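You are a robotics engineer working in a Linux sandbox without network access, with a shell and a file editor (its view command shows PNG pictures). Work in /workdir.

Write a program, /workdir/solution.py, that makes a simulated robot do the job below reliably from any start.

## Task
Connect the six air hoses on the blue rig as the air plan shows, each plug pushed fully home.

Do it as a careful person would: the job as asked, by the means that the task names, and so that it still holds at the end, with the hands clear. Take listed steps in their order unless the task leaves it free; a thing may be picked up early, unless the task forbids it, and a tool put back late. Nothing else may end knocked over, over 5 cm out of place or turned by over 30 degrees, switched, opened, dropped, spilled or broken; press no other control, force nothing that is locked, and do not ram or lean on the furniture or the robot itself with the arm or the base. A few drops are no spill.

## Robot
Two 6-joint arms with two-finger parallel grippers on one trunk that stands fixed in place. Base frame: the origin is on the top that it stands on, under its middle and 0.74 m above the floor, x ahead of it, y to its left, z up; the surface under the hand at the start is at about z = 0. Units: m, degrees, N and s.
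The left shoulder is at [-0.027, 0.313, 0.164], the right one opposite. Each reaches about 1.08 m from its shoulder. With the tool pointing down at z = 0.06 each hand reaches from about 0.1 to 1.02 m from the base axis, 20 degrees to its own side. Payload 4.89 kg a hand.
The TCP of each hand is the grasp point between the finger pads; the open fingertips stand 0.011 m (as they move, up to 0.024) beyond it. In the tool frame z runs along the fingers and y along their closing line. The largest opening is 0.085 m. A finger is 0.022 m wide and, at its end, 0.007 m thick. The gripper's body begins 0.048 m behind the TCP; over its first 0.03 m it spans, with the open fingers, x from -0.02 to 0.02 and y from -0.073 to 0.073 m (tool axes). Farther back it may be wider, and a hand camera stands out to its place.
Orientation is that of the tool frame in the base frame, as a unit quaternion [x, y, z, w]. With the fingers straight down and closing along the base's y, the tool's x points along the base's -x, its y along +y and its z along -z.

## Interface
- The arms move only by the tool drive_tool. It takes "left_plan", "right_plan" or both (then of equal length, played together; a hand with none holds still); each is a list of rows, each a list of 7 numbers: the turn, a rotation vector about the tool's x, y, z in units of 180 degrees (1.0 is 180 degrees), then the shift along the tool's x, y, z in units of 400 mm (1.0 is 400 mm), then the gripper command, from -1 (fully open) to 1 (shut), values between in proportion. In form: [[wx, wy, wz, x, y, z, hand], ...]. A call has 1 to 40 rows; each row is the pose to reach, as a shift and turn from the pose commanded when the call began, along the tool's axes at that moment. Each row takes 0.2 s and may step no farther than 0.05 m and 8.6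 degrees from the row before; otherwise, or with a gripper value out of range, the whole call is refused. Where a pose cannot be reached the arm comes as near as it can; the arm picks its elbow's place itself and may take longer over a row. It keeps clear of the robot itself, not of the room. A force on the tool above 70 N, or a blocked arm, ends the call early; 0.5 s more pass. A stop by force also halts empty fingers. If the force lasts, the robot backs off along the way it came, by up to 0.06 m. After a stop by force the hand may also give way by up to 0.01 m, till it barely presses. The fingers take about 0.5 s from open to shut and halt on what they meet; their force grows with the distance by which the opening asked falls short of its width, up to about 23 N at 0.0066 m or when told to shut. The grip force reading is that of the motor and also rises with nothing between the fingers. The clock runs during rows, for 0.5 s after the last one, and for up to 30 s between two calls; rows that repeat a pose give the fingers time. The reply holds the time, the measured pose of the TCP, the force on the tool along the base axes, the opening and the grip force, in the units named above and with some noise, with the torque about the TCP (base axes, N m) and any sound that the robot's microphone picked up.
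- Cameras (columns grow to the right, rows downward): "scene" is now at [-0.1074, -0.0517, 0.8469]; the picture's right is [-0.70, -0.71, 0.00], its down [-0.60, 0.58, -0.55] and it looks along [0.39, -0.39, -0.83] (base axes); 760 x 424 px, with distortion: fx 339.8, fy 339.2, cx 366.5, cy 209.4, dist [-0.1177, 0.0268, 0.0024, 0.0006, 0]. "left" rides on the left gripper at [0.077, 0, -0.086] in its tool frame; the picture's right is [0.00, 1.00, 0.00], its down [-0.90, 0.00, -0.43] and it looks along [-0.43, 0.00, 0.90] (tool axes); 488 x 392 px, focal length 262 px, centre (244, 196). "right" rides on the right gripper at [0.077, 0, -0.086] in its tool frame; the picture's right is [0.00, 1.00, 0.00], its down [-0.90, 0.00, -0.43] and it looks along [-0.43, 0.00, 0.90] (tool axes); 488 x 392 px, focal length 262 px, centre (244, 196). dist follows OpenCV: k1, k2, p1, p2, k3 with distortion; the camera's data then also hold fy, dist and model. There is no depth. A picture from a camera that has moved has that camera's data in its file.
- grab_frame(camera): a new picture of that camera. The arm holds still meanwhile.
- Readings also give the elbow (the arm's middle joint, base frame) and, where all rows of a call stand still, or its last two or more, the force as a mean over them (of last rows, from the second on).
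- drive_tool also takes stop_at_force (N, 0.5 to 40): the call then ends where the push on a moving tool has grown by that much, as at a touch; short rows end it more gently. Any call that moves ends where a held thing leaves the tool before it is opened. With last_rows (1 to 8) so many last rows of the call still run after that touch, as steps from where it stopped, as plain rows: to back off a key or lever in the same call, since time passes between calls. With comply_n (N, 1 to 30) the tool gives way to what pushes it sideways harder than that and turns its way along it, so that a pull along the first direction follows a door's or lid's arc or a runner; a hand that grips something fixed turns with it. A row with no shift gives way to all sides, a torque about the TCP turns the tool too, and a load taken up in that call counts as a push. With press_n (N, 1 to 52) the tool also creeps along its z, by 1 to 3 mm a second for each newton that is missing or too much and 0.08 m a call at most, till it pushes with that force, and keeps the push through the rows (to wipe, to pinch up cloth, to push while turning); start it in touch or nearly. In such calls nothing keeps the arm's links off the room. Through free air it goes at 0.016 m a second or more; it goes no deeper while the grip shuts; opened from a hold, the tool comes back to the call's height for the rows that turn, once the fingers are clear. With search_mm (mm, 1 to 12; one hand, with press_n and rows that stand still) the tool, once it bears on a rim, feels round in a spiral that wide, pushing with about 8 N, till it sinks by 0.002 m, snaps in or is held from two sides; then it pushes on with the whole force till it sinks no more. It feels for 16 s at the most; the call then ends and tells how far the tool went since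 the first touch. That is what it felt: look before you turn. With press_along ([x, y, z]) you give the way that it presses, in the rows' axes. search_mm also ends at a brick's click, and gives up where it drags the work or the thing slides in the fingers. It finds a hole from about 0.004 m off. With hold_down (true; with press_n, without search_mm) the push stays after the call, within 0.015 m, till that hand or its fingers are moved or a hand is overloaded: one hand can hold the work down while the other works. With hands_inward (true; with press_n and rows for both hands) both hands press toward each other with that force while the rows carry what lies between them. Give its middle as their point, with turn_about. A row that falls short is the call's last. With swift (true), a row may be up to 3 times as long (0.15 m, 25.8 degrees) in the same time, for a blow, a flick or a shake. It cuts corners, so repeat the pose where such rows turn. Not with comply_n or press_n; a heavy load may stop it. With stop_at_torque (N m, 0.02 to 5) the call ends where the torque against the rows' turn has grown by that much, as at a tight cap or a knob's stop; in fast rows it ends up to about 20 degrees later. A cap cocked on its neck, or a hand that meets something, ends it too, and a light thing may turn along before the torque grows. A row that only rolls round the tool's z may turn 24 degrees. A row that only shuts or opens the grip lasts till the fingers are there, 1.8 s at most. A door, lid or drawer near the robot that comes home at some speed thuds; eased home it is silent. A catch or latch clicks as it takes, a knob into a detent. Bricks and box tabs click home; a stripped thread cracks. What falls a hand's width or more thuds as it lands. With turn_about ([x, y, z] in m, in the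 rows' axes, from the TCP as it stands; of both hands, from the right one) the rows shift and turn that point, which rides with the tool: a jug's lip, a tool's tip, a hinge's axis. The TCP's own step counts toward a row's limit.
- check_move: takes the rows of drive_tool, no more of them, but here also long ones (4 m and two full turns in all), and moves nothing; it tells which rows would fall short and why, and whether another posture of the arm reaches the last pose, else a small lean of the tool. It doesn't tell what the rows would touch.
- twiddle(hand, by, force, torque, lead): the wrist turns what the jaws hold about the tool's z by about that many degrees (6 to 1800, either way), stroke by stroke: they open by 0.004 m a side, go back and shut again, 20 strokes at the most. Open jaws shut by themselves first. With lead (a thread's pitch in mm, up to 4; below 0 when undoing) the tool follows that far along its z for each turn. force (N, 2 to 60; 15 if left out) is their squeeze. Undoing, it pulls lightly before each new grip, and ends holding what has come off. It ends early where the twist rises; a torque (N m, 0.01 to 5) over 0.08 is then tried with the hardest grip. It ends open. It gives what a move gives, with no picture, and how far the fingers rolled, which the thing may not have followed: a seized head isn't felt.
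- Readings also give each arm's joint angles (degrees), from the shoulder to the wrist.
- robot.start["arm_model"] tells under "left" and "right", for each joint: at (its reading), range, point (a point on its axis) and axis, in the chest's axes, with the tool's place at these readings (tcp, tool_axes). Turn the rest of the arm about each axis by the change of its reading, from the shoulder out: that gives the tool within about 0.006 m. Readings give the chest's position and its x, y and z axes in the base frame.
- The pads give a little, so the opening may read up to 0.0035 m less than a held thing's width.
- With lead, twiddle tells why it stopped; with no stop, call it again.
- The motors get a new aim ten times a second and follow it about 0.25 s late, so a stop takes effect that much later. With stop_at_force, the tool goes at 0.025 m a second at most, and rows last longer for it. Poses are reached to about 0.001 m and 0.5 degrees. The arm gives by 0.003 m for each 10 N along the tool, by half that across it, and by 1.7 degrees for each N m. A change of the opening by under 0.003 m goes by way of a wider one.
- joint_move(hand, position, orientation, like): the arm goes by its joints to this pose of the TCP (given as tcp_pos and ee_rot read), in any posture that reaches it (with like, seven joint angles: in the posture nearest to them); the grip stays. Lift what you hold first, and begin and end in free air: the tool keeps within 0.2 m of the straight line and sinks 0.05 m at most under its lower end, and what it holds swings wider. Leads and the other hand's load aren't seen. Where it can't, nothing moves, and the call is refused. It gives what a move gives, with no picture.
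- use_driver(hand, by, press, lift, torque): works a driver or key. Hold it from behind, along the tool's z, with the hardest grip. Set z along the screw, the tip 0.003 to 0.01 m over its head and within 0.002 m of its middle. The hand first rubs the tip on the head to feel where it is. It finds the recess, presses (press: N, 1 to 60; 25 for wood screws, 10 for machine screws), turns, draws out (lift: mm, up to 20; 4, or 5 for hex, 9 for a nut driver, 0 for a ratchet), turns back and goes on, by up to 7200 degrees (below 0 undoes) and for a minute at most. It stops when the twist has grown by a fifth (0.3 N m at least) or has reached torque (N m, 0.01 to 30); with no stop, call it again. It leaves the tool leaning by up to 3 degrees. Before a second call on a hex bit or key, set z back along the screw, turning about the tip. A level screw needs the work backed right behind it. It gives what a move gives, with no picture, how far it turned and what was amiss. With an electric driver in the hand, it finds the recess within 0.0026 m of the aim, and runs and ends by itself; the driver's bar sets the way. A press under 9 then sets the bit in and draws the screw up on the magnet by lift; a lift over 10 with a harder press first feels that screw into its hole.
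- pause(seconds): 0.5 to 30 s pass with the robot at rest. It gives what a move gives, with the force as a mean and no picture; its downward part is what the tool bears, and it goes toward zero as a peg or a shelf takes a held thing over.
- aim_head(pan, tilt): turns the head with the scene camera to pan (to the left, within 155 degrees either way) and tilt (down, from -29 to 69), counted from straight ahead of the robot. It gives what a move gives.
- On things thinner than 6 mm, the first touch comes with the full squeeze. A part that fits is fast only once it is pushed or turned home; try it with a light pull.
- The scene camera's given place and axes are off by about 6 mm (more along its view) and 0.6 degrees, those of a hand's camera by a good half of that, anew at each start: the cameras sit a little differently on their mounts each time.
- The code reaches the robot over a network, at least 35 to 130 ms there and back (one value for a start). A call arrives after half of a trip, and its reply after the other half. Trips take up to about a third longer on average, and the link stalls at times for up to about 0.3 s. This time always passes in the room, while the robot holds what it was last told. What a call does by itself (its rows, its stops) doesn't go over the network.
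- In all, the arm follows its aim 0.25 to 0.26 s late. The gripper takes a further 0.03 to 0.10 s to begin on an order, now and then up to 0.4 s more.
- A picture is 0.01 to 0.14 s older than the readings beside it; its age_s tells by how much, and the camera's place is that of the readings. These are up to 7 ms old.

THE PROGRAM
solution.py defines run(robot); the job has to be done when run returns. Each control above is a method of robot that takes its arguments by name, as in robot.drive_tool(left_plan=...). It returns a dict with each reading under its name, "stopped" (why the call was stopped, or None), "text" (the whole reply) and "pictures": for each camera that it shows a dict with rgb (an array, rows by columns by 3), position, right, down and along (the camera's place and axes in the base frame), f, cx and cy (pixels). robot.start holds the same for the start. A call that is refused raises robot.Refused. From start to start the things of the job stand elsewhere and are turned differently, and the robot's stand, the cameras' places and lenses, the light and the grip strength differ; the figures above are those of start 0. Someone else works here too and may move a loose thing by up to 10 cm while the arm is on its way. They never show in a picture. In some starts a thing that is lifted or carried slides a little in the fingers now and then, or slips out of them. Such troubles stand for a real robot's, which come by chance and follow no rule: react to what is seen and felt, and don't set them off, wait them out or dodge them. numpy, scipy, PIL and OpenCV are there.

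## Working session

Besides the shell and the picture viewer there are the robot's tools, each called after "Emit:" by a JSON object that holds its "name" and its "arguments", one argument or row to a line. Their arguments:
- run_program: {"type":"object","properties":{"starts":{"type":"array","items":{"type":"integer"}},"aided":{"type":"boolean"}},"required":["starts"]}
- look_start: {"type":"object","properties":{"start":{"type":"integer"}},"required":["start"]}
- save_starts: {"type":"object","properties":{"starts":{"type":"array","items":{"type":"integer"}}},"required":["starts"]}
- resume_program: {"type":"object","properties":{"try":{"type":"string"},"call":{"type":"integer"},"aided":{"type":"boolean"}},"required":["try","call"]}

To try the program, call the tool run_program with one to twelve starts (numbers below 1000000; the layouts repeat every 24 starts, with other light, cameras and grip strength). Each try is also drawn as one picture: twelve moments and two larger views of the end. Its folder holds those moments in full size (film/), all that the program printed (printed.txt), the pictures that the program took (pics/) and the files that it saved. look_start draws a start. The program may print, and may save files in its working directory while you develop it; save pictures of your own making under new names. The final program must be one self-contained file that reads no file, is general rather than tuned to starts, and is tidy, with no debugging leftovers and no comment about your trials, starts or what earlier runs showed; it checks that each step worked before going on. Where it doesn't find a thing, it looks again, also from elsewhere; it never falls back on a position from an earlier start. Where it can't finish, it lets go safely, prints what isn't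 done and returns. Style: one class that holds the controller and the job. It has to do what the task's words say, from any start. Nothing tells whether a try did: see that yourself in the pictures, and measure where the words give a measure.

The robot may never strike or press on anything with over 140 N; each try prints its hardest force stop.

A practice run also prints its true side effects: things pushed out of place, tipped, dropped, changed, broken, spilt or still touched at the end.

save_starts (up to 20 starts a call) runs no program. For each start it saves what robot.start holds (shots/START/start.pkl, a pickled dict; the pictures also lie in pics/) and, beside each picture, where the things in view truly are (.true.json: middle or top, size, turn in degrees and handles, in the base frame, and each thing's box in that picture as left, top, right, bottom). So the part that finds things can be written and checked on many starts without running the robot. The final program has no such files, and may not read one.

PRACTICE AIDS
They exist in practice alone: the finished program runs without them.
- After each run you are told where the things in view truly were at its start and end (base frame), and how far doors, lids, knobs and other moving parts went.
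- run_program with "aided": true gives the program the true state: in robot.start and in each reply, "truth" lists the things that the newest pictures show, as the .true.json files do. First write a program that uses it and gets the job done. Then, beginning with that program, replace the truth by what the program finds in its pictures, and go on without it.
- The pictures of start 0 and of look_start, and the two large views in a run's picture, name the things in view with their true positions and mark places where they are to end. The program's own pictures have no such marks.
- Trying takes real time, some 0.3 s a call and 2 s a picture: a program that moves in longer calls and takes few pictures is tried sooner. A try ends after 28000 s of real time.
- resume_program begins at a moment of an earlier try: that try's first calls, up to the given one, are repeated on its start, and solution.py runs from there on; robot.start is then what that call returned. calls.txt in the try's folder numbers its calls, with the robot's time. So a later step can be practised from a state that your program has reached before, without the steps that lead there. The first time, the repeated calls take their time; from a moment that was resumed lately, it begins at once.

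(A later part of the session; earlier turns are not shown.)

```bash
cd /workdir && sed -n 1,340p src/e_job.py
```

```text
    # ------------------------------------------------------------------ finding the hoses

    def use(self, hand, gap):
        """Gives this hand the room to work, unless the other one holds something."""
        if self.gap[OTHER[hand]] > 0:
            self.park(OTHER[hand])
        self.working, self.gap[hand] = hand, gap

    def nearest_hand(self, place):
        return min(self.rig_fit, key=lambda hand: np.linalg.norm(self.body(hand)[0, :3] - place) + 0.1 * self.rng.random())

    def survey(self, side):
        """Pictures that cover the table on one side of the rig."""
        x, y = np.mgrid[-0.36:0.18:0.03, -0.015:0.53:0.03]
        spots = self.rig + np.stack([x, side * y, 0 * x + SLEEVE[2]], -1).reshape(-1, 3)
        spots = spots[np.min([self.off_rig(spots * LEVEL), self.off_card(spots), off_spheres(spots, self.feet())], 0) > 0.01]
        near, seen, tried = distances(spots, spots) < 0.16, np.zeros(len(spots)), np.zeros(len(spots))
        views = []
        for _ in range(5):
            need = np.interp(seen, (0, 1, 1.6), (1, 0.25, 0)) * 0.5 ** tried
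            patch = near[np.argmax(near @ need)]
            if need[patch].sum() < 6:
                break
            targets = spots[patch & (need >= np.median(need[patch]))]
            reach = {hand: np.linalg.norm(self.body(hand)[0, :2] - targets.mean(0)[:2]) for hand in self.rig_fit}
            for hand in sorted(reach, key=lambda hand: abs(reach[hand] - 0.4) + 0.15 * (hand != self.working)):
                self.use(hand, FULL_GAP)
                view = self.look_at(hand, targets, (0.38, 0.46), (55, 70, 88), lambda back, _: -2 * back[:, 2], 0.05)
                if view is not None:
                    views.append(view)
                    seen += visible(view, spots) * ramp(np.linalg.norm(spots - view.pos, axis=1), 0.7, 0.55)
                    break
            tried += patch
        return views

    def views_round(self, hand, targets, ranges, elevations, count):
        """Pictures of a wide place from several sides."""
        self.use(hand, FULL_GAP)
        views = []

        def cost(back, _):
            return sum(2 * ramp(back @ unit(view.pos - targets.mean(0)), 0.7, 1) for view in views) - back[:, 2]

        for _ in range(count):
            view = self.look_at(hand, targets, ranges, elevations, cost, 0.04)
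            views += [view] * (view is not None)
        return views

    def find_hose(self, colour, views, centre, size):
        """Finds a hose that lies loose, with its plugs and its line, and says whether it did."""
        plugs = self.find_plugs(colour, views, centre * LEVEL + SLEEVE[2] * UP, (*size, 0), True)
        if not plugs or plugs[0].score < 0.6:
            raised = self.find_plugs(colour, views, centre * LEVEL + 0.055 * UP, (*np.minimum(size, 0.22), 0.045), False)
            plugs = raised if raised and raised[0].score > max([0.5] + [plug.score for plug in plugs]) else plugs
        if not plugs or plugs[0].score < 0.4:
            self.lying.pop(colour, None)
            return False
        plugs = plugs[:1] + [plug for plug in plugs[1:] if np.linalg.norm(plug.middle - plugs[0].middle) < 0.25][:1]
        line = self.trace(plugs[0], plugs[1] if plugs[1:] and plugs[1].score > 0.5 else None, views)
        for plug in plugs:
            plug.inward = side_toward(plug.along, line.mean(0) - plug.shoulder, 0.015)
        ways = unit(np.gradient(line, axis=0))
        seen = self.hose_evidence(colour, views, line, ways)
        sure = np.minimum(maximum_filter1d(seen, 3, origin=1), maximum_filter1d(seen, 3, origin=-1)) > 0.45
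        sure &= distances(line, np.array([plug.shoulder + CONE[0] * plug.along for plug in plugs])).min(-1) > 0.009
        outline = [point + way * shift for point, way in zip(line[sure], ways[sure]) for shift in (-0.003, 0, 0.003)]
        outline = np.array(outline + [plug.shoulder + t * plug.along for plug in plugs if plug.score > 0.5 or plug is plugs[0]
                                      for t in np.r_[-0.021:-0.002:0.003, 0.004:0.03:0.003]])
        self.lying[colour] = SimpleNamespace(plugs=plugs, line=line, ways=ways, seen=minimum_filter1d(seen, 3),
                                             outline=outline, under=[])
        return True

    def note_crossings(self, colour, views):
        """Records which hoses hide a bit of this one, in the pictures that look at that bit from most nearly above."""
        hose = self.lying[colour]
        weights = np.array([visible(view, hose.outline) * unit(view.pos - hose.outline)[:, 2] ** 8 for view in views])

        def share(name):
            like = [sample(self.tint(view, name), project(view, hose.outline)) for view in views]
            return (weights * like).sum(0) / (weights.sum(0) + 0.02)

        hose.under = [name for name, other in self.lying.items() if name != colour and np.any(
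            (share(name) - share(colour) > 0.7) & (distances(hose.outline, other.outline).min(-1) < 0.025))]

    def find_hoses(self):
        """Surveys the table and the rig and finds all hoses that still lie there."""
        first, second = (1, -1) if self.working == "left" else (-1, 1)
        self.overview = self.survey(first) + self.survey(second)
        self.overview += self.views_round(self.working, np.array([self.port(name) for name in PORTS]), (0.36, 0.44), (60, 85), 2)
        for colour in PLAN:
            if colour not in self.seated.values():
                self.find_hose(colour, self.overview, self.rig + (-0.04, 0.04, 0), (0.36, 0.57))
        for colour in self.lying:
            self.note_crossings(colour, self.overview)

    def close_views(self, hand, targets, preferred, elevations, views, count=2):
        """Adds pictures of a place, each from well apart of the others, till there are so many."""
        def cost(back, _):
            return preferred(back) + sum(3 * ramp(np.abs(back @ unit(view.pos - targets.mean(0))), 0.65, 0.95)
                                         for view in views)

        for _ in range(count - len(views)):
            view = self.look_at(hand, targets, (0.2, 0.25, 0.32), elevations, cost, room=0.02)
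            views = views + [view] * (view is not None)
        if not views:
            raise Failed("no place to look from")
        return views

    def sight_lying(self, colour):
        """Picks the hand for a hose on the table and takes a close look with it."""
        if colour in self.fallen:
            place = self.fallen.pop(colour)
            views = self.views_round(self.nearest_hand(place), place + 0.14 * heading(np.arange(0, 360, 30)), (0.4, 0.46), (55, 70, 88), 3)
            self.overview += views
            if views:
                self.find_hose(colour, views, place, (0.27, 0.27))
        if colour not in self.lying:
            self.find_hoses()
        if colour not in self.lying:
            raise Failed("the %s hose was not found" % colour)
        hose, option = self.lying[colour], self.choose_pick(HANDS, colour, self.overview)
        hand, aim = (option.hand, option.plug) if option else (self.working, hose.plugs[0])
        targets = np.vstack([aim.middle] + [plug.middle for plug in hose.plugs] + [hose.outline[::len(hose.outline) // 3]])
        self.use(hand, FULL_GAP)
        views = self.close_views(hand, targets, lambda back: 1.5 * np.abs(back @ aim.along) - back[:, 2], (45, 60, 75, 88), [])
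        if not self.find_hose(colour, views, hose.plugs[0].middle, (0.15, 0.15)):
            raise Failed("the %s hose is not where it was" % colour)
        self.note_crossings(colour, views)
        return hand, views

    def pinned(self, plug, views):
        """Whether two pictures from well apart both show the plug."""
        backs = np.reshape([unit(view.pos - plug.middle) for view in views
                            if self.plug_scores(plug.colour, [view], plug.shoulder, plug.along) > 0.5], (-1, 3))
        return np.abs(backs @ backs.T).min(initial=1) < 0.9

    def sight_plug(self, hand, colour, pointing=-0.4 * UP):
        """Measures the pose of a hose's free or offered plug, from close by. Returns the pictures, or None if it isn't there."""
        guess, views = self.loose[colour], []
        self.use(hand, GRASP_GAP)
        for count in (2, 3, 4, 5):
            targets = guess.shoulder + np.outer([0, -0.015, -0.03], guess.along)
            targets = np.vstack([targets, guess.middle + 0.45 * guess.doubt * heading(np.arange(0, 360, 120))])
            views = self.close_views(hand, targets, lambda back: 1.5 * (back @ guess.along) ** 2, (5, 20, 32, 45, 60, 80), views, count)
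            plugs = self.find_plugs(colour, views, guess.middle, np.full(3, max(guess.doubt, 0.03)), False, 4, pointing)
            for plug in plugs:
                if self.pinned(plug, views):
                    self.note_loose(plug)
                    return views
            if plugs and plugs[0].score > 0.45:
                guess = plug_at(colour, plugs[0].shoulder, plugs[0].along, doubt=max(guess.doubt * 0.7, 0.03))
            elif count > 2:
                break
        return None

    def sight_loose(self, colour):
        """Picks the hand for the free end of a hose whose other plug is home and takes a close look with it."""
        if colour not in self.loose:
            self.search_loose(colour)
        option = self.choose_pick(HANDS, colour, [])
        hand = option.hand if option else self.working
        views = self.sight_plug(hand, colour)
        if views is None:
            self.mistaken.append(self.loose.pop(colour).middle)
            raise Failed("the free %s plug was not where it was expected" % colour)
        return hand, views

    def search_loose(self, colour):
        """Looks for the free plug of a half connected hose everywhere within the hose's reach."""
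        base = self.home(colour)[0][0] * LEVEL
        views = self.views_round(self.nearest_hand(base), base + 0.14 * heading(np.arange(0, 360, 30)) + 0.02 * UP, (0.4, 0.46), (50, 65, 85), 4)
        plugs = []
        for height, size, lying in ((0.07, (0.1, 0.1, 0.063), False), (0.07, (0.31, 0.31, 0.063), False), (0.007, (0.31, 0.31, 0), True)):
            plugs += self.find_plugs(colour, views, base + height * UP, size, lying, 5) if views else []
        if not plugs:
            raise Failed("the free %s plug was not found" % colour)
        plug = max(plugs, key=lambda plug: plug.score - 0.25 * sum(np.linalg.norm(plug.middle - place) < 0.02 for place in self.mistaken))
        self.note_loose(plug_at(colour, plug.shoulder, plug.along, doubt=0.04))

    def search_held(self, hold):
        """Looks for the plug that a hand offers everywhere round and under that hand. Says whether it was found."""
        colour, hand = hold.plug.colour, OTHER[hold.hand]
        size = np.array([0.12, 0.12, 0.12] if self.home(colour) else [0.16, 0.16, 0.22])
        centre = self.held_pose(hold, self.joints(hold.hand))[0] - (size[2] - 0.08) * UP
        targets = centre + 0.6 * size * np.array(list(product((-1, 1), repeat=3)))
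        views = self.views_round(hand, targets, (0.33, 0.4, 0.47), (5, 20, 35, 50), 3)
        plugs = self.find_plugs(colour, views, centre, size, False) if views else []
        if plugs:
            self.note_loose(plug_at(colour, plugs[0].shoulder, plugs[0].along, doubt=0.04))
        return bool(plugs)

    def sight_offer(self, hold):
        """Measures the pose of the plug that a hand offers, and returns the pictures."""
        colour, taker = hold.plug.colour, OTHER[hold.hand]
        expected = self.loose[colour]
        views = self.sight_plug(taker, colour, expected.along * (1.0 if self.home(colour) and self.holds(hold) else 0.7))
        if not views and self.home(colour) and hold.part == "sleeve" and self.holds(hold):
            return []
        views = views or (self.search_held(hold) and self.sight_plug(taker, colour))
        self.check_holds()
        if not views:
            hold.unseen += 1
            if hold.unseen == 2:
                self.set_down()
            raise Failed("the offered %s plug was not seen" % colour)
        plug = self.loose[colour]
        plug.inward = side_toward(plug.along, expected.inward if self.home(colour) else UP, 0.3)
        return views

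    def note_loose(self, plug):
        """Records where the plug is that is to be taken next, and the hose that leads to it."""
        self.loose[plug.colour], self.hoses[plug.colour] = plug, self.hose_to(plug)

    def note_held(self):
        """Records where the hose in the hands is."""
        hold = list(self.held.values())[-1]
        colour = hold.plug.colour
        if len(self.held) == 1:
            self.note_loose(self.offered(hold, self.joints(hold.hand)))
        else:
            shoulder, axes = self.held_pose(hold, self.joints(hold.hand))
            self.loose.pop(colour, None)
            self.hoses[colour] = self.hose_to(plug_at(colour, shoulder, axes[:, 2]))

    # ------------------------------------------------------------------ handling a plug

    def sight_again(self, option, views):
        """The pose of what is to be gripped, from one more picture taken just before it."""
        plug, view = option.plug, self.look(option.hand)
        if plug.tail < HOSE_LENGTH:
            shifts = np.arange(-0.008, 0.0081, 0.001)[:, None] * option.frame[:, 1]
            points = plug.shoulder + shifts[:, None] - np.outer([0.039, 0.047, 0.055], plug.along)
            scores = self.hose_evidence(plug.colour, [view], points, plug.along).mean(-1)
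            shoulder, along, score = plug.shoulder + shifts[scores.argmax()], plug.along, scores.max()
        else:
            prior = self.lying_prior(plug.middle[2] < 0.01)
            shoulder, along = self.fit_plug(plug.colour, views + [view], plug.shoulder, plug.along, prior)
            score = sample(self.tint(view, plug.colour), project(view, shoulder - np.outer([0.005, 0.012, 0.019], along))).max()
            shoulder, along = laid_flat(shoulder, along, 0.0015)
        if score < 0.25 and visible(view, plug.middle, plug.colour) > 0.9:
            raise Failed("the %s hose is no longer there" % plug.colour)
        return shoulder, along

    def take(self, option, views):
        """Goes in to grip, and records how the thing sits in the fingers."""
        hand, rot = option.hand, option.frame @ option.axes
        self.use(hand, GRASP_GAP)
        try:
            self.go(hand, inverse(hand, option.plug.shoulder + option.frame @ option.at - LEAD_IN * rot[:, 2], rot), room=0.02)
            shoulder, along = self.sight_again(option, views) if views else (option.plug.shoulder, option.plug.along)
            axes = frame(along, option.frame[:, 0])
            goal, rot = shoulder + axes @ option.at, axes @ option.axes
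            self.line(hand, goal - 0.03 * rot[:, 2], rot, hold=0, stop_at_force=8)
            if not self.line(hand, goal, step=0.005, hold=2, stop_at_force=8):
                self.line(hand, self.aim[hand][0] - 0.001 * rot[:, 2])
            p, rot = self.pose(hand)
            if np.linalg.norm(p - goal) < 0.004:
                self.line(hand, gap=0.0, hold=1)
            if not self.holds(option):
                self.let_go(hand)
                raise Failed("the %s hose was missed" % option.plug.colour)
        except Failed:
            self.missed.append(option)
            raise
        flat = [1, 0, 1]
        option.at, option.axes = (p - shoulder) @ axes * flat, frame(rot[:, 2] @ axes * flat, rot[:, 0] @ axes * flat)
        self.held[hand] = option

    def holds(self, hold):
        """Whether the fingers have what they were meant to take."""
        excess = self.state[hold.hand + "_finger_gap"] - WIDTHS[hold.part]
        return self.gap[hold.hand] == 0 and -0.0035 < excess < 0.0015

    def let_go(self, hand):
        """Opens the fingers a little and takes them away."""
        self.held.pop(hand, None)
        self.line(hand, gap=GRASP_GAP - 0.002, hold=1)
        self.shift(hand, -RELEASE * self.aim[hand][1][:, 2], hold=0, stop_at_force=8)
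        self.withdraw(hand)

    def check_holds(self):
        """Notes which hands have lost their plug."""
        for hand, hold in list(self.held.items()):
            gap, colour = self.state[hand + "_finger_gap"], hold.plug.colour
            if gap < 0.002:
                self.give_up(hand)
                raise Failed("the %s hose slipped from the %s hand" % (colour, hand))
            if not self.holds(hold):
                hold.ready = False

    def give_up(self, hand):
        """Lets a plug go where it will."""
        colour, place = self.held[hand].plug.colour, self.aim[hand][0] * LEVEL
        self.let_go(hand)
        self.loose.pop(colour, None)
        if self.held:
            self.note_held()
        elif not self.home(colour):
            self.hoses.pop(colour, None)
            self.fallen[colour] = place

    def haul(self, steps, speed=0.6):
        """Moves the hands that hold a hose through these steps."""
        whole = self.follow(steps, speed)
        self.check_holds()
        if self.state["stopped"]:
            hand = max(steps, key=lambda hand: np.linalg.norm(self.state[hand + "_contact_force"]))
            if not self.withdraw(hand):
                self.give_up(hand)
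                raise Failed("the %s hand was caught and has let go" % hand)
            self.check_holds()
        self.note_held()
        if not whole:
            raise Failed("the hose was held up on the way")

    def carry(self, entries):
        """Takes the hose to the first of these goals that can be reached, and returns that entry."""
        entry, steps, twist = self.plan_carry(entries)
        self.haul(steps)
        self.twist = twist
        return entry

    def lift(self, hold):
        steps = self.lifting(hold, self.joints(hold.hand))
        if steps is not None and len(steps) > 1:
            self.haul({hold.hand: steps}, 0.4)

    def snapped(self):
        return "snap" in str(self.state.get("heard"))

    def find_hole(self, hand, over, axes):
        """Taps round a port with the plug, which may have pivoted in the fingers, till its tip sinks in.

        The hand is at over when the tip should touch the port's mouth. Returns whether the hole was found.
        """
        spots = np.stack(np.meshgrid(np.arange(-24, 25), np.arange(-8, 9)), -1).reshape(-1, 2) * 0.0005
        prior = (((spots - (-0.001, 0)) / (0.003, 0.001)) ** 2).sum(-1)
        cost, touches, rot, flat = prior, np.zeros((0, 3)), self.aim[hand][1], 0.0
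        for count in range(12):
```

```bash
cd /workdir && sed -n 341,656p src/e_job.py
```

```text
            spot, hover = over + axes[:, :2] @ spots[cost.argmin()], np.append(touches[:, 2], 0).min() - 0.003
            rows = np.vstack([self.aim[hand][0] * LEVEL + (over[2] - hover) * UP]
                             + [spot - depth * UP for depth in np.r_[hover, np.arange(hover, 0.0085, 0.001)]])
            self.drive({hand: (rows, np.tile(rot, (len(rows), 1, 1)))}, stop_at_force=3 + 0.25 * count)
            touches = np.vstack([touches, (self.aim[hand][0] - over) @ axes])
            if flat + 0.0012 < touches[-1, 2] < 0.005:
                self.line(hand, self.aim[hand][0] * LEVEL + rows[-1, 2] * UP, rot, step=0.001, stop_at_force=6)
            self.check_holds()
            if over[2] - self.aim[hand][0][2] > 0.005:
                return True
            if touches[-1, 2] < -0.012:
                break
            misfit = touches[:, 2] - np.interp(distances(spots, touches[:, :2]), *MOUTH)
            level = np.median(misfit, -1, keepdims=True)
            cost = prior + (level[:, 0] / 0.0013) ** 2 + 4 * np.log1p(((misfit - level) / 0.0008) ** 2).sum(-1)
            flat = level[cost.argmin(), 0]
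        return False

    def press(self, hand, height):
        """Pushes a plug down the rest of this height. Says whether it snapped in."""
        self.line(hand, self.aim[hand][0] - (max(height, 0) + 0.007) * UP, step=0.002, stop_at_force=22)
        return self.snapped()

    def push_home(self, hold, port):
        """Feels the held plug into its port and presses it till it snaps in. Says whether it did."""
        hand, home = hold.hand, self.port(port, hold.hand)
        axes = frame(-UP, self.aim[hand][1] @ hold.axes[0])
        seated, rot = home + axes @ hold.at, axes @ hold.axes
        arrived = self.line(hand, seated + (STEM[1] + 0.006) * UP, rot, step=0.01, hold=2, stop_at_force=8)
        self.check_holds()
        if arrived and self.find_hole(hand, seated + STEM[1] * UP, axes):
            # The hole sets a pivoted plug straight again.
            aside = axes @ ((self.aim[hand][0] - seated) @ axes * (0.15, 0.7, 0))
            self.line(hand, seated + aside + 0.016 * UP, step=0.002, hold=0, stop_at_force=15)
            if self.snapped() or self.press(hand, self.aim[hand][0][2] - seated[2]):
                return True
            self.check_holds()
            height = self.aim[hand][0][2] - seated[2]
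            if 0.002 < height < 0.019:
                # Something may be under the fingertips, so they take the sleeve higher up.
                self.line(hand, gap=0.02, hold=1)
                self.line(hand, self.aim[hand][0] + 0.008 * UP, step=0.004)
                self.line(hand, gap=0.0, hold=1)
                hold.at = hold.at - 0.008 * UP
                if self.holds(hold) and self.press(hand, height):
                    return True
        self.line(hand, self.aim[hand][0] * LEVEL + (seated[2] + DESCENT[0]) * UP, step=0.005, stop_at_force=14)
        self.check_holds()
        return False

    def set_down(self):
        """Lowers whatever the hands hold as far as they can go, and lets it go."""
        for hand, hold in list(self.held.items()):
            del self.held[hand]
            for _ in range(2):
                if not self.shift(hand, -0.35 * UP, stop_at_force=4):
                    break
            self.held[hand] = hold
            self.give_up(hand)

    # ------------------------------------------------------------------ a hose that is caught in the card

    def by_corner(self, side, x, inset, z):
        """A grid by a front corner of the card: so far behind its front edge, inside its side edge, and high."""
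        grid = np.stack(np.meshgrid(x, side * (CARD_SIDE - np.array(inset)), z), -1).reshape(-1, 3)
        return self.card.place + grid @ self.card.axes.T

    def corner_run(self, colour, side, views, x, inset, azimuths, length):
        """The straight bit of hose from a point of such a grid that shows best: how surely, where it ends, and its way."""
        ways = heading(azimuths) * (1, side, 1) @ self.card.axes.T
        points = self.by_corner(side, x, inset, (0.003, 0.009))[:, None, None] + np.linspace(0, length, 5)[:, None] * ways[:, None]
        scores = self.hose_evidence(colour, views, points, ways[:, None]).min(-1)
        i, k = np.unravel_index(scores.argmax(), scores.shape)
        return scores[i, k], points[i, k, -1] * LEVEL + WIDTHS["hose"] / 2 * UP, ways[k]

    def wedged(self, side, views):
        """How surely a hose runs into the card's fold near a corner and comes out at its side, and its colour."""
        def score(colour):
            inside, outside, past = [self.corner_run(colour, side, views, *run)[0] for run in (
                ((-0.002, 0.002), np.arange(0.008, 0.06, 0.002), np.arange(150, 211, 10), 0.016),
                ((0.004, 0.008, 0.012), np.arange(-0.03, 0.005, 0.002), np.arange(90, 240, 10), 0.008),
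                (np.arange(-0.008, 0.007, 0.002), 0, np.arange(240, 291, 10), 0.018))]
            return min(inside, outside) - past

        return max((score(colour), colour) for colour in PLAN)

    def hold_card(self, side):
        """Presses the card's foot to the table with the fingertips, from one side. Returns the places on the way in."""
        hand, grid = HANDS[side < 0], np.meshgrid((0.06, 0.08, 0.1), (60, 90, 120), np.radians((30, 45, 60)), np.arange(0, 360, 45))
        back, azimuth, lean, roll = np.reshape(grid, (4, -1))
        out = heading(azimuth) * (1, side, 1) @ self.card.axes.T
        rots = frame(-out * np.sin(lean)[:, None] - UP * np.cos(lean)[:, None], out) @ frame(UP, heading(roll))
        tips = self.by_corner(side, 0, 0.014, 0.003) + np.outer(back, self.card.axes[:, 0])
        tips[:, 2] += np.abs(rots[:, 2, :2]) @ (0.011, 0.007)
        ways = (tips - finger_reach(0) * rots[..., 2])[:, None] + [0.01 * UP + 0.05 * side * self.card.axes[:, 1], 0.01 * UP, 0 * UP]
        q = np.nan_to_num(inverse(hand, ways, rots[:, None]))
        margins = self.margins(hand, q, 0.001, other=self.parking[OTHER[hand]])[..., 1:11]
        _, centres, radius = arm_spheres(hand, q, 0.001)
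        margins[..., 5] = np.minimum(self.off_card(centres, 0.012) - radius, centres[..., 2] - radius + 0.003).min(-1)
        room = margins.min((1, 2))
        k = np.argmax(np.minimum(room, 0.006) - 0.01 * lean - 0.03 * back)
        if room[k] < -0.002:
            raise Failed("no way to hold the card")
        self.use(hand, GRASP_GAP)
        self.go(hand, q[k, 0], 0.02)
        self.line(hand, gap=0.0)
        arrived = self.line(hand, ways[k, 1], step=0.01, stop_at_force=4)
        if not arrived or self.line(hand, ways[k, 2] - 0.008 * UP, step=0.002, stop_at_force=5):
            self.leave_card(hand, ways[k])
            raise Failed("the card was missed")
        self.line(hand, hold=7, press_n=40, press_along=(-rots[k, 2]).tolist(), hold_down=True)
        return ways[k]

    def leave_card(self, hand, way):
        for point in way[[1, 1, 0]]:
            self.line(hand, point, step=0.01)
        self.gap[hand] = GRASP_GAP

    def pull_free(self, hand, colour, side, views):
        """Draws a hose slowly along the card's fold and says whether it has come out at the corner."""
        _, point, way = self.corner_run(colour, side, views, -0.008, np.arange(0.004, 0.06, 0.002), np.arange(110, 211, 5), 0.02)
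        pull, other = self.by_corner(side, -0.02, -0.07, 0.006)[0] - point, self.joints(OTHER[hand])
        handles = [plug_at(colour, point + 0.047 * along, along, tail=0.1) for along in (way, -way)]
        options = [option for handle in handles for option in self.grasps(hand, handle, "hose", self.strewn(handle), other)]
        for option in options:
            p, rot = forward(hand, option.q)
            room = self.clearance(hand, inverse(hand, p + np.linspace(0, pull, 6), rot[None]), gap=GRASP_GAP)
            option.cost += self.misses(option) + 2 * (room < 0).sum() + 6 * rot[2, 2]
        if not options:
            raise Failed("no way to take the %s hose at the card" % colour)
        self.take(min(options, key=lambda option: option.cost), views)
        del self.held[hand]
        whole = all(self.line(hand, point, step=0.001, hold=3, stop_at_force=30)
                    for point in self.aim[hand][0] + np.linspace(pull / 5, pull, 5))
        free = whole and self.state[hand + "_finger_gap"] > 0.002 and np.linalg.norm(self.state[hand + "_contact_force"]) < 3.5
        self.let_go(hand)
        return free

    def clear_corner(self, side):
        """Frees a hose that is wedged in a corner of the card, while the other hand holds the card. Says whether there was one."""
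        hand, way, targets = HANDS[side < 0], None, self.by_corner(side, (-0.04, 0.01), (-0.02, 0.04), 0.005)
        corner, suspect = self.by_corner(side, 0, 0, 0), self.wedged(side, self.overview)
        near = any(distances(hose.line, corner).min() < 0.03 for hose in self.lying.values())
        for _ in range(5 if near or suspect[0] > 0.02 else 0):
            try:
                self.use(hand, FULL_GAP)
                views = self.close_views(hand, targets, lambda back: -2 * back[:, 2] + 6 * ramp(back[:, 0], 0, 1), (45, 60, 75, 88), [])
                if way is None:
                    score, colour = max(suspect, self.wedged(side, views))
                    if score < 0.2:
                        break
                    way = self.hold_card(-side)
                if self.pull_free(hand, colour, side, views):
                    break
            except Failed as trouble:
                print("%s; trying again" % trouble)
        if way is not None:
            self.leave_card(OTHER[hand], way)
        return way is not None

    # ------------------------------------------------------------------ the job

    def pick_up(self, colour):
        """Takes a hose from the table, or its free end from wherever that has come to rest."""
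        hand, views = (self.sight_loose if self.home(colour) else self.sight_lying)(colour)
        if colour != self.next_hose():
            return
        option = self.choose_pick([hand], colour, views)
        if option is None:
            raise Failed("no way to take the %s hose" % colour)
        self.take(option, views)
        self.fitter, self.twist = option.fitter, 0.0
        self.lying.pop(colour, None)

    def pass_on(self, hold):
        """One hand offers a plug and the other takes it."""
        colour, taker = hold.plug.colour, OTHER[hold.hand]
        self.twist *= len(self.home(colour))
        self.carry(self.meetings(hold))
        views = self.sight_offer(hold)
        options = self.catches(taker, self.loose[colour], self.joints(hold.hand), self.twist)
        if not options:
            raise Failed("no way to take the offered %s plug" % colour)
        self.take(options[0], views)
        if self.home(colour) or np.linalg.norm(self.aim[taker][0] - self.aim[hold.hand][0]) < 0.45 * hold.plug.tail:
            self.let_go(hold.hand)
        self.note_held()

    def fit(self, hold):
        """Pushes a plug home, while the other hand holds the other end if that isn't home yet."""
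        hand, colour = hold.hand, hold.plug.colour
        hold.ready, hold.tried = not hold.tried, True
        starts = [(self.held[name], self.joints(name)) for name in (hand, OTHER[hand]) if name in self.held]
        port = self.carry(self.fittings(starts, self.twist, 100))[2]
        if not self.push_home(hold, port):
            self.blocked.append((port, self.aim[hand][1] @ hold.axes[0]))
            raise Failed("the %s plug did not go in" % colour)
        self.seated[port] = colour
        del self.held[hand]
        if self.held:
            self.note_held()
        else:
            self.loose.pop(colour)
            self.hoses[colour] = hose_curve(self.port(port), -UP, self.port(twin_port(port)), -UP)
        self.let_go(hand)
        self.plans.clear()
        if not self.held:
            self.inspect()

    def release(self, hold):
        """Lets one end of a hose go, if that can be done from where it would hang from the other hand anyway."""
        try:
            self.carry(self.partings(hold))
        finally:
            if len(self.held) == 2:
                self.give_up(hold.hand)

    def work_on(self, colour):
        """Does the next step with a hose."""
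        holds = sorted(self.held.values(), key=lambda hold: (hold.ready, hold.hand != self.fitter))
        if not holds:
            return self.pick_up(colour)
        hold = holds[0]
        if len(holds) == 1:
            self.lift(hold)
            self.use(hold.hand, 0.0)
        if hold.ready and hold.hand == self.fitter and len(holds) == len(self.free_ports(colour)):
            self.fit(hold)
        elif len(holds) == 1:
            self.pass_on(hold)
        else:
            self.release(hold)

    def next_hose(self):
        """The hose to work on: one that is begun, else the next in the plan, unless another lies over its ports."""
        def rank(colour):
            return self.failures[colour] // 5 - 2 * len(self.home(colour))

        for hold in self.held.values():
            return hold.plug.colour
        waiting = [colour for colour in PLAN if not self.connected(colour) and self.failures[colour] < 20]
        if not waiting:
            return None
        first = min(waiting, key=rank)
        span = np.linspace(*[self.port(name)[:2] for name in PLAN[first]], 12)
        across = [colour for colour in waiting if colour in self.lying
                  and (distances(self.lying[colour].outline[:, :2], span).min(-1) < 0.025).sum() > 2]
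        return min(across + [first], key=rank)

    def prepare(self):
        self.find_rig()
        self.choose_parking()
        views = []
        for hand in HANDS[::-1]:
            self.use(hand, FULL_GAP)
            views += self.calibrate(hand)
        if not self.rig_fit:
            raise Failed("the ports were not found")
        self.find_card(views)
        self.find_hoses()
        self.find_card(views + self.overview)
        if any([self.clear_corner(side) for side in (1, -1)]):
            self.find_hoses()

    def connect_all(self):
        for _ in range(200):
            colour = self.next_hose()
            if colour is None:
                return
            try:
                self.work_on(colour)
            except (Failed, self.robot.Refused) as trouble:
                print("%s; trying again" % trouble)
                self.failures[colour] += 1
                self.plans.clear()
                if self.failures[colour] % 5 == 0:
                    self.set_down()

    def inspect(self):
        """Looks the rig over: notes how its hoses stand, and takes a plug that is not home as not connected."""
        hand, rises = self.working, np.arange(0.001, 0.032, 0.002)
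        targets = np.array([self.port(name) + rise * UP for name in PORTS for rise in (0, 0.14)])
        views = self.views_round(hand, targets, (0.36, 0.42), (30, 45, 65), 4)
        if not views:
            return
        empty = [name for view in views for name in self.spot_ports(view, 0.003)]
        for name, colour in list(self.seated.items()):
            shoulders = self.port(name, hand) + rises[:, None] * UP
            scores = self.plug_scores(colour, views, shoulders, 0 * shoulders - UP)
            if scores[:2].max() < (0.25 if name in empty else scores.max() - 0.3):
                print("the %s plug is not home in port %s" % (colour, name))
                del self.seated[name]
                self.loose.pop(colour, None)
                self.hoses.pop(colour, None)
                if self.home(colour):
                    self.note_loose(plug_at(colour, shoulders[scores.argmax()], -UP))
        for colour in filter(self.connected, PLAN):
            line = self.trace(*[plug_at(colour, self.port(name, hand), -UP) for name in PLAN[colour]], views)
            if self.hose_evidence(colour, views, line, unit(np.gradient(line, axis=0))).mean() > 0.25:
                self.hoses[colour] = line[np.linspace(0, len(line) - 1, 31).round().astype(int)]

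    def run(self):
        try:
            self.prepare()
            self.connect_all()
        except (Failed, self.robot.Refused) as trouble:
            print("giving up: %s" % trouble)
        self.set_down()
        for hand in self.parking:
            self.park(hand)
        left = [colour for colour in PLAN if not self.connected(colour)]
        print("not connected: " + ", ".join(left) if left else "all six hoses are connected")


def run(robot):
    HoseJob(robot).run()
```

```bash
cd /workdir && sed -n 283,300p src/a_head.py; cat dev/hook.py; cat dev/r1.py; cat dev/x6.py; cat lb.sh; cat sm.sh; cat dev/ed.py; cp -r src dev/src_v43; free -m; nproc
```

```text
    axes = frame(level * np.sin(pitch) - UP * np.cos(pitch), level * np.cos(pitch) + UP * np.sin(pitch))
    return axes @ frame(UP, heading(roll))


def grip_pose(part, lean, face, depth):
    """The tool's place and axes in the plug's frame, with the fingers ending this far beyond its axis."""
    s, c = np.sin(np.radians(lean)), np.cos(np.radians(lean))
    z = np.array([-c, 0, s])
    place = {"sleeve": -0.0062 - 0.011 * c, "stem": 0.018 + 0.012 * max(s, 0), "hose": -0.036 - 0.011 * c}[part]
    fingertip = np.array([0.011 * abs(s) - depth, 0, place])
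    return fingertip - finger_reach(WIDTHS[part]) * z, frame(z, face * np.array([s, 0, c]))


def usual_hold(hand, colour, part, way):
    """A hold on this part of a plug, for planning ahead."""
    at, axes = grip_pose(part, *way, 0.007)
    return SimpleNamespace(hand=hand, plug=plug_at(colour, UP, -UP), at=at, axes=axes, inward=np.zeros(3))



# ---- development only
import builtins as _b, time as _time, pickle as _pickle
_LOG = open('log.txt', 'w')
def log(*a): _b.print(*a, file=_LOG, flush=True)
np.set_printoptions(precision=4, suppress=True, linewidth=200)
class Spy:
    last = None
    def __init__(s, robot):
        s.r, s.start, s.Refused, s.n, s.truth, s.t0 = robot, robot.start, robot.Refused, 0, robot.start.get('truth'), _time.time()
    def __getattr__(s, name):
        f = getattr(s.r, name)
        def call(**k):
            t = _time.time(); r = f(**k); s.n += 1
            if name == 'grab_frame':
                s.truth = r.get('truth'); h = k['camera']
                if h + '_tcp_pos' in r and s.last and np.linalg.norm(np.subtract(r[h + '_tcp_pos'], s.last[h + '_tcp_pos'])) > 0.0007: log('   LAG', np.subtract(r[h + '_tcp_pos'], s.last[h + '_tcp_pos']))
            elif name == 'drive_tool':
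                h = 'left' if 'left_plan' in k else 'right'; s.last = r
                odd = [x[:60] for x in (r['stopped'], r.get('heard'), *[q for q in r if 'out of reach' in q]) if x]
                F = r.get(h + '_mean force', r[h + '_contact_force'])
                if (odd or np.linalg.norm(F) > 3 or VERBOSE) and k.get('stop_at_force') not in (3, 22):
                    log('   #%d %s rows %d t %.0f F %s gap %s %s %s' % (s.n, h, len(k[h + '_plan']), r['time'], F, r[h + '_finger_gap'], {a: b for a, b in k.items() if a[-5:] != '_plan' and a != 'press_along'} or '', odd or ''))
            return r
        return call
VERBOSE = False
_drive = HoseJob.drive
def drive(s, poses, **o):
    ok = _drive(s, poses, **o); hand = next(iter(poses)); points, rots = poses[hand]
    if s.state['stopped'] and ('blocked' in s.state['stopped'] or 'passed' in s.state['stopped']):
        q = inverse(hand, *s.pose(hand)); log('BLOCK', s.state['stopped'][:200], '| q', np.degrees(q).round(1), 'tcp', s.pose(hand)[0], 'aim', points[-1], 'margins', s.margins(hand, q)[:11].round(3), 'other', np.degrees(s.joints(HANDS[hand == 'left'])).round(0))
    short = [k for k in s.state if 'out of reach' in k]
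    if short:
        log('SHORT', [l for l in s.state['text'].split('\n') if 'reach' in l])
        for h in poses: q = inverse(h, *s.pose(h)); log('  ', h, np.degrees(q).round(), s.margins(h, q)[:11].round(3))
    return ok
HoseJob.drive = drive

def _wrap(name, fmt):
    f = getattr(HoseJob, name)
    def g(s, *a, **k):
        t = _time.process_time()
        try: r = f(s, *a, **k)
        except Failed as e:
            log(' !', name, 'failed:', e); raise
        log(' ', name, '#%d' % s.robot.n, fmt(s, r, *a), '(%.0f s)' % (_time.process_time() - t)); return r
    setattr(HoseJob, name, g)
def show(o):
    return '%s %s lean%.0f f%+.0f c%.2f%s from%.0f' % (o.hand[0], o.part, np.degrees(np.arcsin(o.axes[2, 2])), np.sign(o.axes[2, 0]), o.cost, '' if o.ready else ' UNREADY', np.degrees(np.arctan2(-(o.frame @ o.axes)[1, 2], -(o.frame @ o.axes)[0, 2])) % 360)
def where(s):
    t = []
    for h, hold in s.held.items():
        p, ax = s.held_pose(hold, s.joints(h)); t.append('%s %s %s' % (h[0], p.round(3), ax[:, 2].round(2)))
    return ' '.join(t)
def tru(s, c):
    return [(np.array(t.get('middle', t.get('top'))), t.get('turn')) for t in (s.robot.truth or []) if t['name'] == c + ' hose plug']
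def plugs_text(ps): return ' | '.join('%s %s %.2f' % (p.shoulder, p.along.round(2), p.score) for p in ps)
_wrap('find_plugs', lambda s, r, c, *a: '%s: %s' % (c, plugs_text(r)))
_wrap('choose_pick', lambda s, r, h, c, v: '%s %s' % (c, r and show(r) + ' fitter ' + r.fitter))
_wrap('carry', lambda s, r, e: 'c%.2f (%d of %d) %s %s twist %.0f' % (r[0], [x is r for x in e].index(True), len(e), r[2:] or '', where(s), np.degrees(s.twist)))
_wrap('take', lambda s, r, o, v: '%s gap %s' % (show(o), s.state[o.hand + '_finger_gap']))
_wrap('push_home', lambda s, r, o, p: '%s %s' % (p, r))
_offer = HoseJob.sight_offer
def sight_offer(s, hold):
    e = s.loose[hold.plug.colour]; r = _offer(s, hold); p = s.loose[hold.plug.colour]
    log('  offer', 'inward z %.2f' % (s.held_pose(hold, s.joints(hold.hand))[1] @ hold.inward)[2], 'error', (p.shoulder - e.shoulder).round(3), 'angle %.0f' % np.degrees(np.arccos(min(p.along @ e.along, 1))), len(r)); return r
HoseJob.sight_offer = sight_offer
_wrap('calibrate', lambda s, r, h: '%s %d %s' % (h, len(r), s.rig_fit.get(h)))
_look = HoseJob.look
VIEWS = []
def look(s, c):
    v = _look(s, c); v.truth = s.robot.truth; v.n = s.robot.n; VIEWS.append(slim(v)); return v
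HoseJob.look = look
def dump(j):
    vs = VIEWS
    _pickle.dump(dict(views=vs, rig=j.rig, fit=j.rig_fit, mount=j.mount, white=j.white), open('data.pkl', 'wb'))
def dangle(s, hand, colour, port, tag):
    s.look(hand); home = s.port(port, hand)
    log('   ', tag, 'tcp', s.pose(hand)[0] - home, [(np.array(t['centre']) - home).round(3).tolist() + [t['yaw'], t['tilt']] for t in s.robot.truth or [] if t['name'] == colour + ' hose plug'],
        [(np.array(t['corners']) - home).round(3).tolist() for t in s.robot.truth or [] if t['name'] == colour + ' air hose'])

def true_plugs(s, colour, ref=0):
    return [(np.array(t['centre']) - ref).round(3).tolist() + [t['yaw'], t['tilt']] for t in s.robot.truth or [] if t['name'] == colour + ' hose plug']
_wrap('sight_plug', lambda s, r, h, c, *a: '%s truth %s' % (r and [v.n for v in r], true_plugs(s, c)))
_wrap('sight_lying', lambda s, r, c: 'under %s truth %s' % (s.lying[c].under, true_plugs(s, c)))
_inspect = HoseJob.inspect
def inspect(s):
    log('== inspect #%d' % s.robot.n); save_state(s); n = len(VIEWS); seated = dict(s.seated); _inspect(s)
    log('CHECK', [k for k in seated if k not in s.seated], 'views', [v.n for v in VIEWS[n:]], [hose_error(s, c) for c in PLAN if s.connected(c)])
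HoseJob.inspect = inspect
_find_hole = HoseJob.find_hole
def find_hole(s, hand, over, axes):
    T = []; d = s.drive
    def spy(*a, **k):
        r = d(*a, **k); T.append(((s.aim[hand][0] - over) @ axes * 1000).round(1).tolist()); return r
    s.drive = spy
    try: ok = _find_hole(s, hand, over, axes)
    finally: del s.drive
    hold = s.held[hand]; port = min(PLAN[hold.plug.colour], key=lambda n: np.linalg.norm(s.port(n)[:2] - (over - axes @ hold.at)[:2]))
    tw = unit((s.port(twin_port(port)) - s.port(port)) * LEVEL); i = axes @ hold.inward
    log('PECK', port, show(hold), ok, T, 'alpha %.0f/%.1f' % (np.degrees(np.arctan2(cross(tw, i)[2], tw @ i)), np.linalg.norm(i)))
    if not ok: nosnap(s, hand)
    return ok
HoseJob.find_hole = find_hole
def nosnap(s, hand):
    hold = s.held[hand]; p, rot = s.pose(hand); ax = rot @ hold.axes.T; sh = p - ax @ hold.at
    port = min(PLAN[hold.plug.colour], key=lambda n: np.linalg.norm(s.port(n) - sh)); home = s.port(port, hand)
    log('NOSNAP', port, show(hold), 'model shoulder', sh - home, 'F', s.state[hand + '_contact_force'], 'T', s.state[hand + '_wrist_torque'], s.state['stopped'])
    st = s.state; v = s.look(hand); s.state = st; log('    pic', v.n, 'true', true_plugs(s, hold.plug.colour, home))
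_press = HoseJob.press
def press(s, hand, height):
    F = s.state[hand + '_contact_force']; p = s.aim[hand][0]; ok = _press(s, hand, height)
    log('PRESS h %.1f F0 %s -> went %.1f F %s' % (height * 1000, F, (p[2] - s.aim[hand][0][2]) * 1000, s.state[hand + '_contact_force']), ok, bool(s.state['stopped']))
    if not ok: nosnap(s, hand)
    return ok
HoseJob.press = press
_wrap('give_way', lambda s, r, h: '%s side %s tool %s' % (h, r.round(2), (r @ s.aim[h][1]).round(2)))
_wrap('search_held', lambda s, r, h: r)
_wrap('give_up', lambda s, r, h: h)
_wrap('set_down', lambda s, r: '')
def hose_error(s, c):
    for v in VIEWS[::-1][:4]:
        for t in v.truth or []:
            if t['name'] == c + ' air hose' and 'corners' in t:
                P = np.array(t['corners']); fine = make_interp_spline(np.arange(31), s.hoses[c], 1)(np.linspace(0, 30, 200))
                nom = hose_curve(s.port(PLAN[c][0]), -UP, s.port(PLAN[c][1]), -UP)
                return '%s %.3f/%.3f' % (c, distances(P, fine).min(-1).max(), distances(P, nom).min(-1).max())
def print(*a): log('PRINT', *a); _b.print(*a)
_work = HoseJob.work_on
def work_on(s, c):
    log('==', c, '#%d t %.0f' % (s.robot.n, s.state['time'])); save_state(s)
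    try: _work(s, c)
    except Failed as e:
        log(' !! ', e); s.dev_fails = getattr(s, 'dev_fails', 0) + 1
        if s.dev_fails >= MAX_FAILS: raise KeyboardInterrupt
        raise
HoseJob.work_on = work_on
MAX_FAILS = 25
def slim(v): return SimpleNamespace(**{**vars(v), 'maps': {}, 'range': None, 'to_robot': (v.to_robot[::4, ::4] * 127).astype(np.uint8), 'clear': (v.clear * 255).astype(np.uint8)})
def save_state(s):
    d = {k: v for k, v in vars(s).items() if k not in ('robot', 'state', 'overview', 'plans')}
    d['overview'] = [v.n for v in s.overview]
    d['state'] = {k: v for k, v in s.state.items() if k != 'pictures'}
    _pickle.dump(d, open('state%04d.pkl' % s.robot.n, 'wb'))


def restore(j, run, start, n):
    f = '/workdir/runs/%03d_start%d/' % (run, start)
    d = _pickle.load(open(f + 'state%04d.pkl' % n, 'rb')); d.pop('state'); d.pop('dev_fails', 0); vars(j).update(d); j.robot.n = n
    want = j.overview; V = {}
    for v in _pickle.load(open(f + 'data.pkl', 'rb'))['views']:
        if v.n <= n: VIEWS.append(SimpleNamespace(**vars(v)))
        if v.n in want:
            j.place(v, j.mount[v.camera]); v.clear = v.clear.astype(np.float32) / 255; h, w = v.clear.shape
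            px = np.stack(np.meshgrid(np.arange(1.5, w, 4), np.arange(1.5, h, 4)), -1)
            v.range = cv2.resize(j.sight_range(v.pos, rays(v, px)).astype(np.float32), (w, h)); V[v.n] = v
    j.overview = [V[i] for i in j.overview]
def find_resume(robot):
    import glob
    t = robot.start['time']; best = None
    for f in glob.glob('/workdir/runs/*/state*.pkl'):
        if int(f.split('/')[3][:3]) in RESUME_RUNS:
            st = _pickle.load(open(f, 'rb'))['state']
            e = abs(st['time'] - t) + 100 * np.abs(np.r_[st['left_tcp_pos'], st['right_tcp_pos']] - np.r_[robot.start['left_tcp_pos'], robot.start['right_tcp_pos']]).sum()
            if best is None or e < best[0]: best = (e, f)
    a = best[1].split('/'); log('resume', best)
    return int(a[3][:3]), int(a[3].split('start')[1]), int(a[4][5:9])
_wrap('wedged', lambda s, r, *a: str(r))
_wrap('hold_card', lambda s, r, *a: 'F %s %s' % (s.state['left_contact_force'], s.state['right_contact_force']))
_wrap('pull_free', lambda s, r, *a: str(r))
def run(robot):
    import traceback
    robot = Spy(robot); j = HoseJob(robot)
    try:
        j.run()
    except (Exception, KeyboardInterrupt): log(traceback.format_exc())
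    finally: dump(j)
    log('done %.0f s' % (_time.time() - robot.t0), j.seated)
def foot_grips(s, side):
    hand = HANDS[side < 0]; card = s.card
    back, azimuth, lean, roll = np.reshape(np.meshgrid((0.04, 0.06, 0.08, 0.1), (60, 90, 120, 135), np.radians((15, 30, 45, 60)), np.arange(0, 360, 45)), (4, -1))
    out = heading(azimuth) * (1, side, 1) @ card.axes.T
    rots = frame(-out * np.sin(lean)[:, None] - UP * np.cos(lean)[:, None], out) @ frame(UP, heading(roll))
    tips = card.place + np.column_stack([back, side * (CARD_SIDE - 0.014) + 0 * back, 0.003 + 0.011 * np.abs(rots[:, 2, 0]) + 0.007 * np.abs(rots[:, 2, 1])]) @ card.axes.T
    points = tips - finger_reach(0) * rots[..., 2]
    way = np.array([0 * UP, 0.01 * UP, 0.01 * UP + side * 0.05 * card.axes[:, 1]])
    q = inverse(hand, points[:, None] + way, rots[:, None])
    box = card.box; card.box = (box[0], 0.012, *box[2:])
    m = s.margins(hand, q, 0.001, other=s.parking[OTHER[hand]]); card.box = box
    m[:, :, 0] += 0.004; m[:, :, 11] = 1
    room = m.min((1, 2)); order = np.argsort(-(np.minimum(room, 0.008) - 0.01 * lean - 0.03 * back))
    return hand, [(room[k].round(3), back[k], azimuth[k], np.degrees(lean[k]).round(), roll[k], m[k].min(0).argmin()) for k in order[:5]], points[order[0]] + way, rots[order[0]], q[order[0]]
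class Done(BaseException): pass
def hold_card(s, side):
    hand, info, points, rot, q = foot_grips(s, side); log(info[0])
    s.use(hand, 0.0); s.go(hand, q[2], 0.02)
    log('in', s.line(hand, points[1], rot, step=0.01, stop_at_force=4), s.line(hand, points[0] - 0.006 * UP, step=0.002, stop_at_force=5), s.aim[hand][0] - points[0])
    p, r = s.aim[hand]
    s.drive({hand: (np.tile(p, (8, 1)), np.tile(r, (8, 1, 1)))}, press_n=40, press_along=(-r[2]).tolist(), hold_down=True)
    log('pressed', s.state['text'][:900], s.aim[hand][0] - points[0], s.look(hand).n)
    return hand
HoseJob.hold_card = hold_card
def pull_free(s, hand, colour, side, views):
    _, point, way = s.corner_run(colour, side, views, -0.008, np.arange(0.004, 0.06, 0.002), np.arange(110, 211, 5), 0.02)
    goal, other = s.by_corner(side, -0.02, -0.075, 0.006)[0], s.joints(OTHER[hand])
    handles = [plug_at(colour, point + 0.047 * along, along, tail=0.1) for along in (way, -way)]
    options = [option for handle in handles for option in s.grasps(hand, handle, "hose", s.strewn(handle), other)]
    for option in options:
        p, rot = forward(hand, option.q)
        room = s.clearance(hand, inverse(hand, p + np.linspace(0, goal - point, 6), rot[None]), gap=GRASP_GAP)
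        option.cost += s.misses(option) + (room < 0).sum() + 6 * rot[2, 2]
    s.take(min(options, key=lambda option: option.cost), views); del s.held[hand]
    p0 = s.aim[hand][0]; o = OTHER[hand]; po = s.pose(o)[0]; d = goal - point; n = int(np.linalg.norm(d) / 0.003); rot = s.aim[hand][1]
    log('inset', CARD_SIDE - side * (point - s.card.place) @ s.card.axes[:, 1])
    for k in range(1, n + 1):
        s.line(hand, p0 + d * k / n, rot, hold=2); st = s.state; F = np.array(st.get(hand + '_mean force', st[hand + '_contact_force']))
        v = s.look(hand) if k % 4 == 0 else None
        log('X', k, 'went %.1f' % (1000 * np.linalg.norm(s.aim[hand][0] - p0)), 'F', F, 'Fo', st[o + '_contact_force'], 'do', ((s.pose(o)[0] - po) * 1000).round(1), st[hand + '_finger_gap'], bool(st['stopped']), v and v.n)
        s.aim[hand] = (p0 + d * k / n, rot) if not st['stopped'] else s.aim[hand]
        if np.linalg.norm(F) > 48 or st[hand + '_finger_gap'] < 0.002: break
    s.line(hand, gap=0.024); s.aim[hand] = s.pose(hand); s.line(hand, s.aim[hand][0] + (-0.03, 0, 0.09), stop_at_force=5); log('end', s.look(hand).n, s.look(o).n)
    raise Done
HoseJob.pull_free = pull_free
def run(robot):
    import traceback
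    robot = Spy(robot); j = HoseJob(robot)
    try: j.prepare()
    except BaseException: log(traceback.format_exc()[-300:])
    finally: dump(j)
    log('done %.0f s' % (_time.time() - robot.t0), j.seated)
# usage: lb.sh RUN START FROMCALL TOCALL
W=${W:-220} sh /workdir/lg.sh $1 $2 | sed "s/stopped in row//; s/ hand): the force on the tool chang.*/)/; s/{'stop_at_force': \(.*\)}/sf\1/" | grep -v "^PRINT\|^ ! \|give_way\|sf3\.[0-9]* \|sf4\.[0-9]* \|sf5\.[0-9]* " | awk -v a=$3 -v b=$4 '{ if (match($0,/#[0-9]+/)) n=substr($0,RSTART+1,RLENGTH-1)+0; if (n>=a && n<=b) print }'
for d in /workdir/runs/$(printf %03d $1)_start*; do echo "-- $(basename $d)"; grep "^ !!\|^done\|Error\|MOVE\|force'\] *$\|^CHECK \[.[A-Z0-9]" $d/log.txt | cut -c1-200; done
def sub(f,a,b,n=1):
    s=open(f).read(); assert s.count(a)>=1,(f,a); open(f,'w').write(s.replace(a,b) if n==0 else s.replace(a,b,n))
A='/workdir/src/a_head.py'; B='/workdir/src/b_motion.py'; C='/workdir/src/c_plugs.py'; D='/workdir/src/d_plan.py'; E='/workdir/src/e_job.py'
               total        used        free      shared  buff/cache   available
Mem:            3987         294        3784          13          64        3692
Swap:              0           0           0
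2
```

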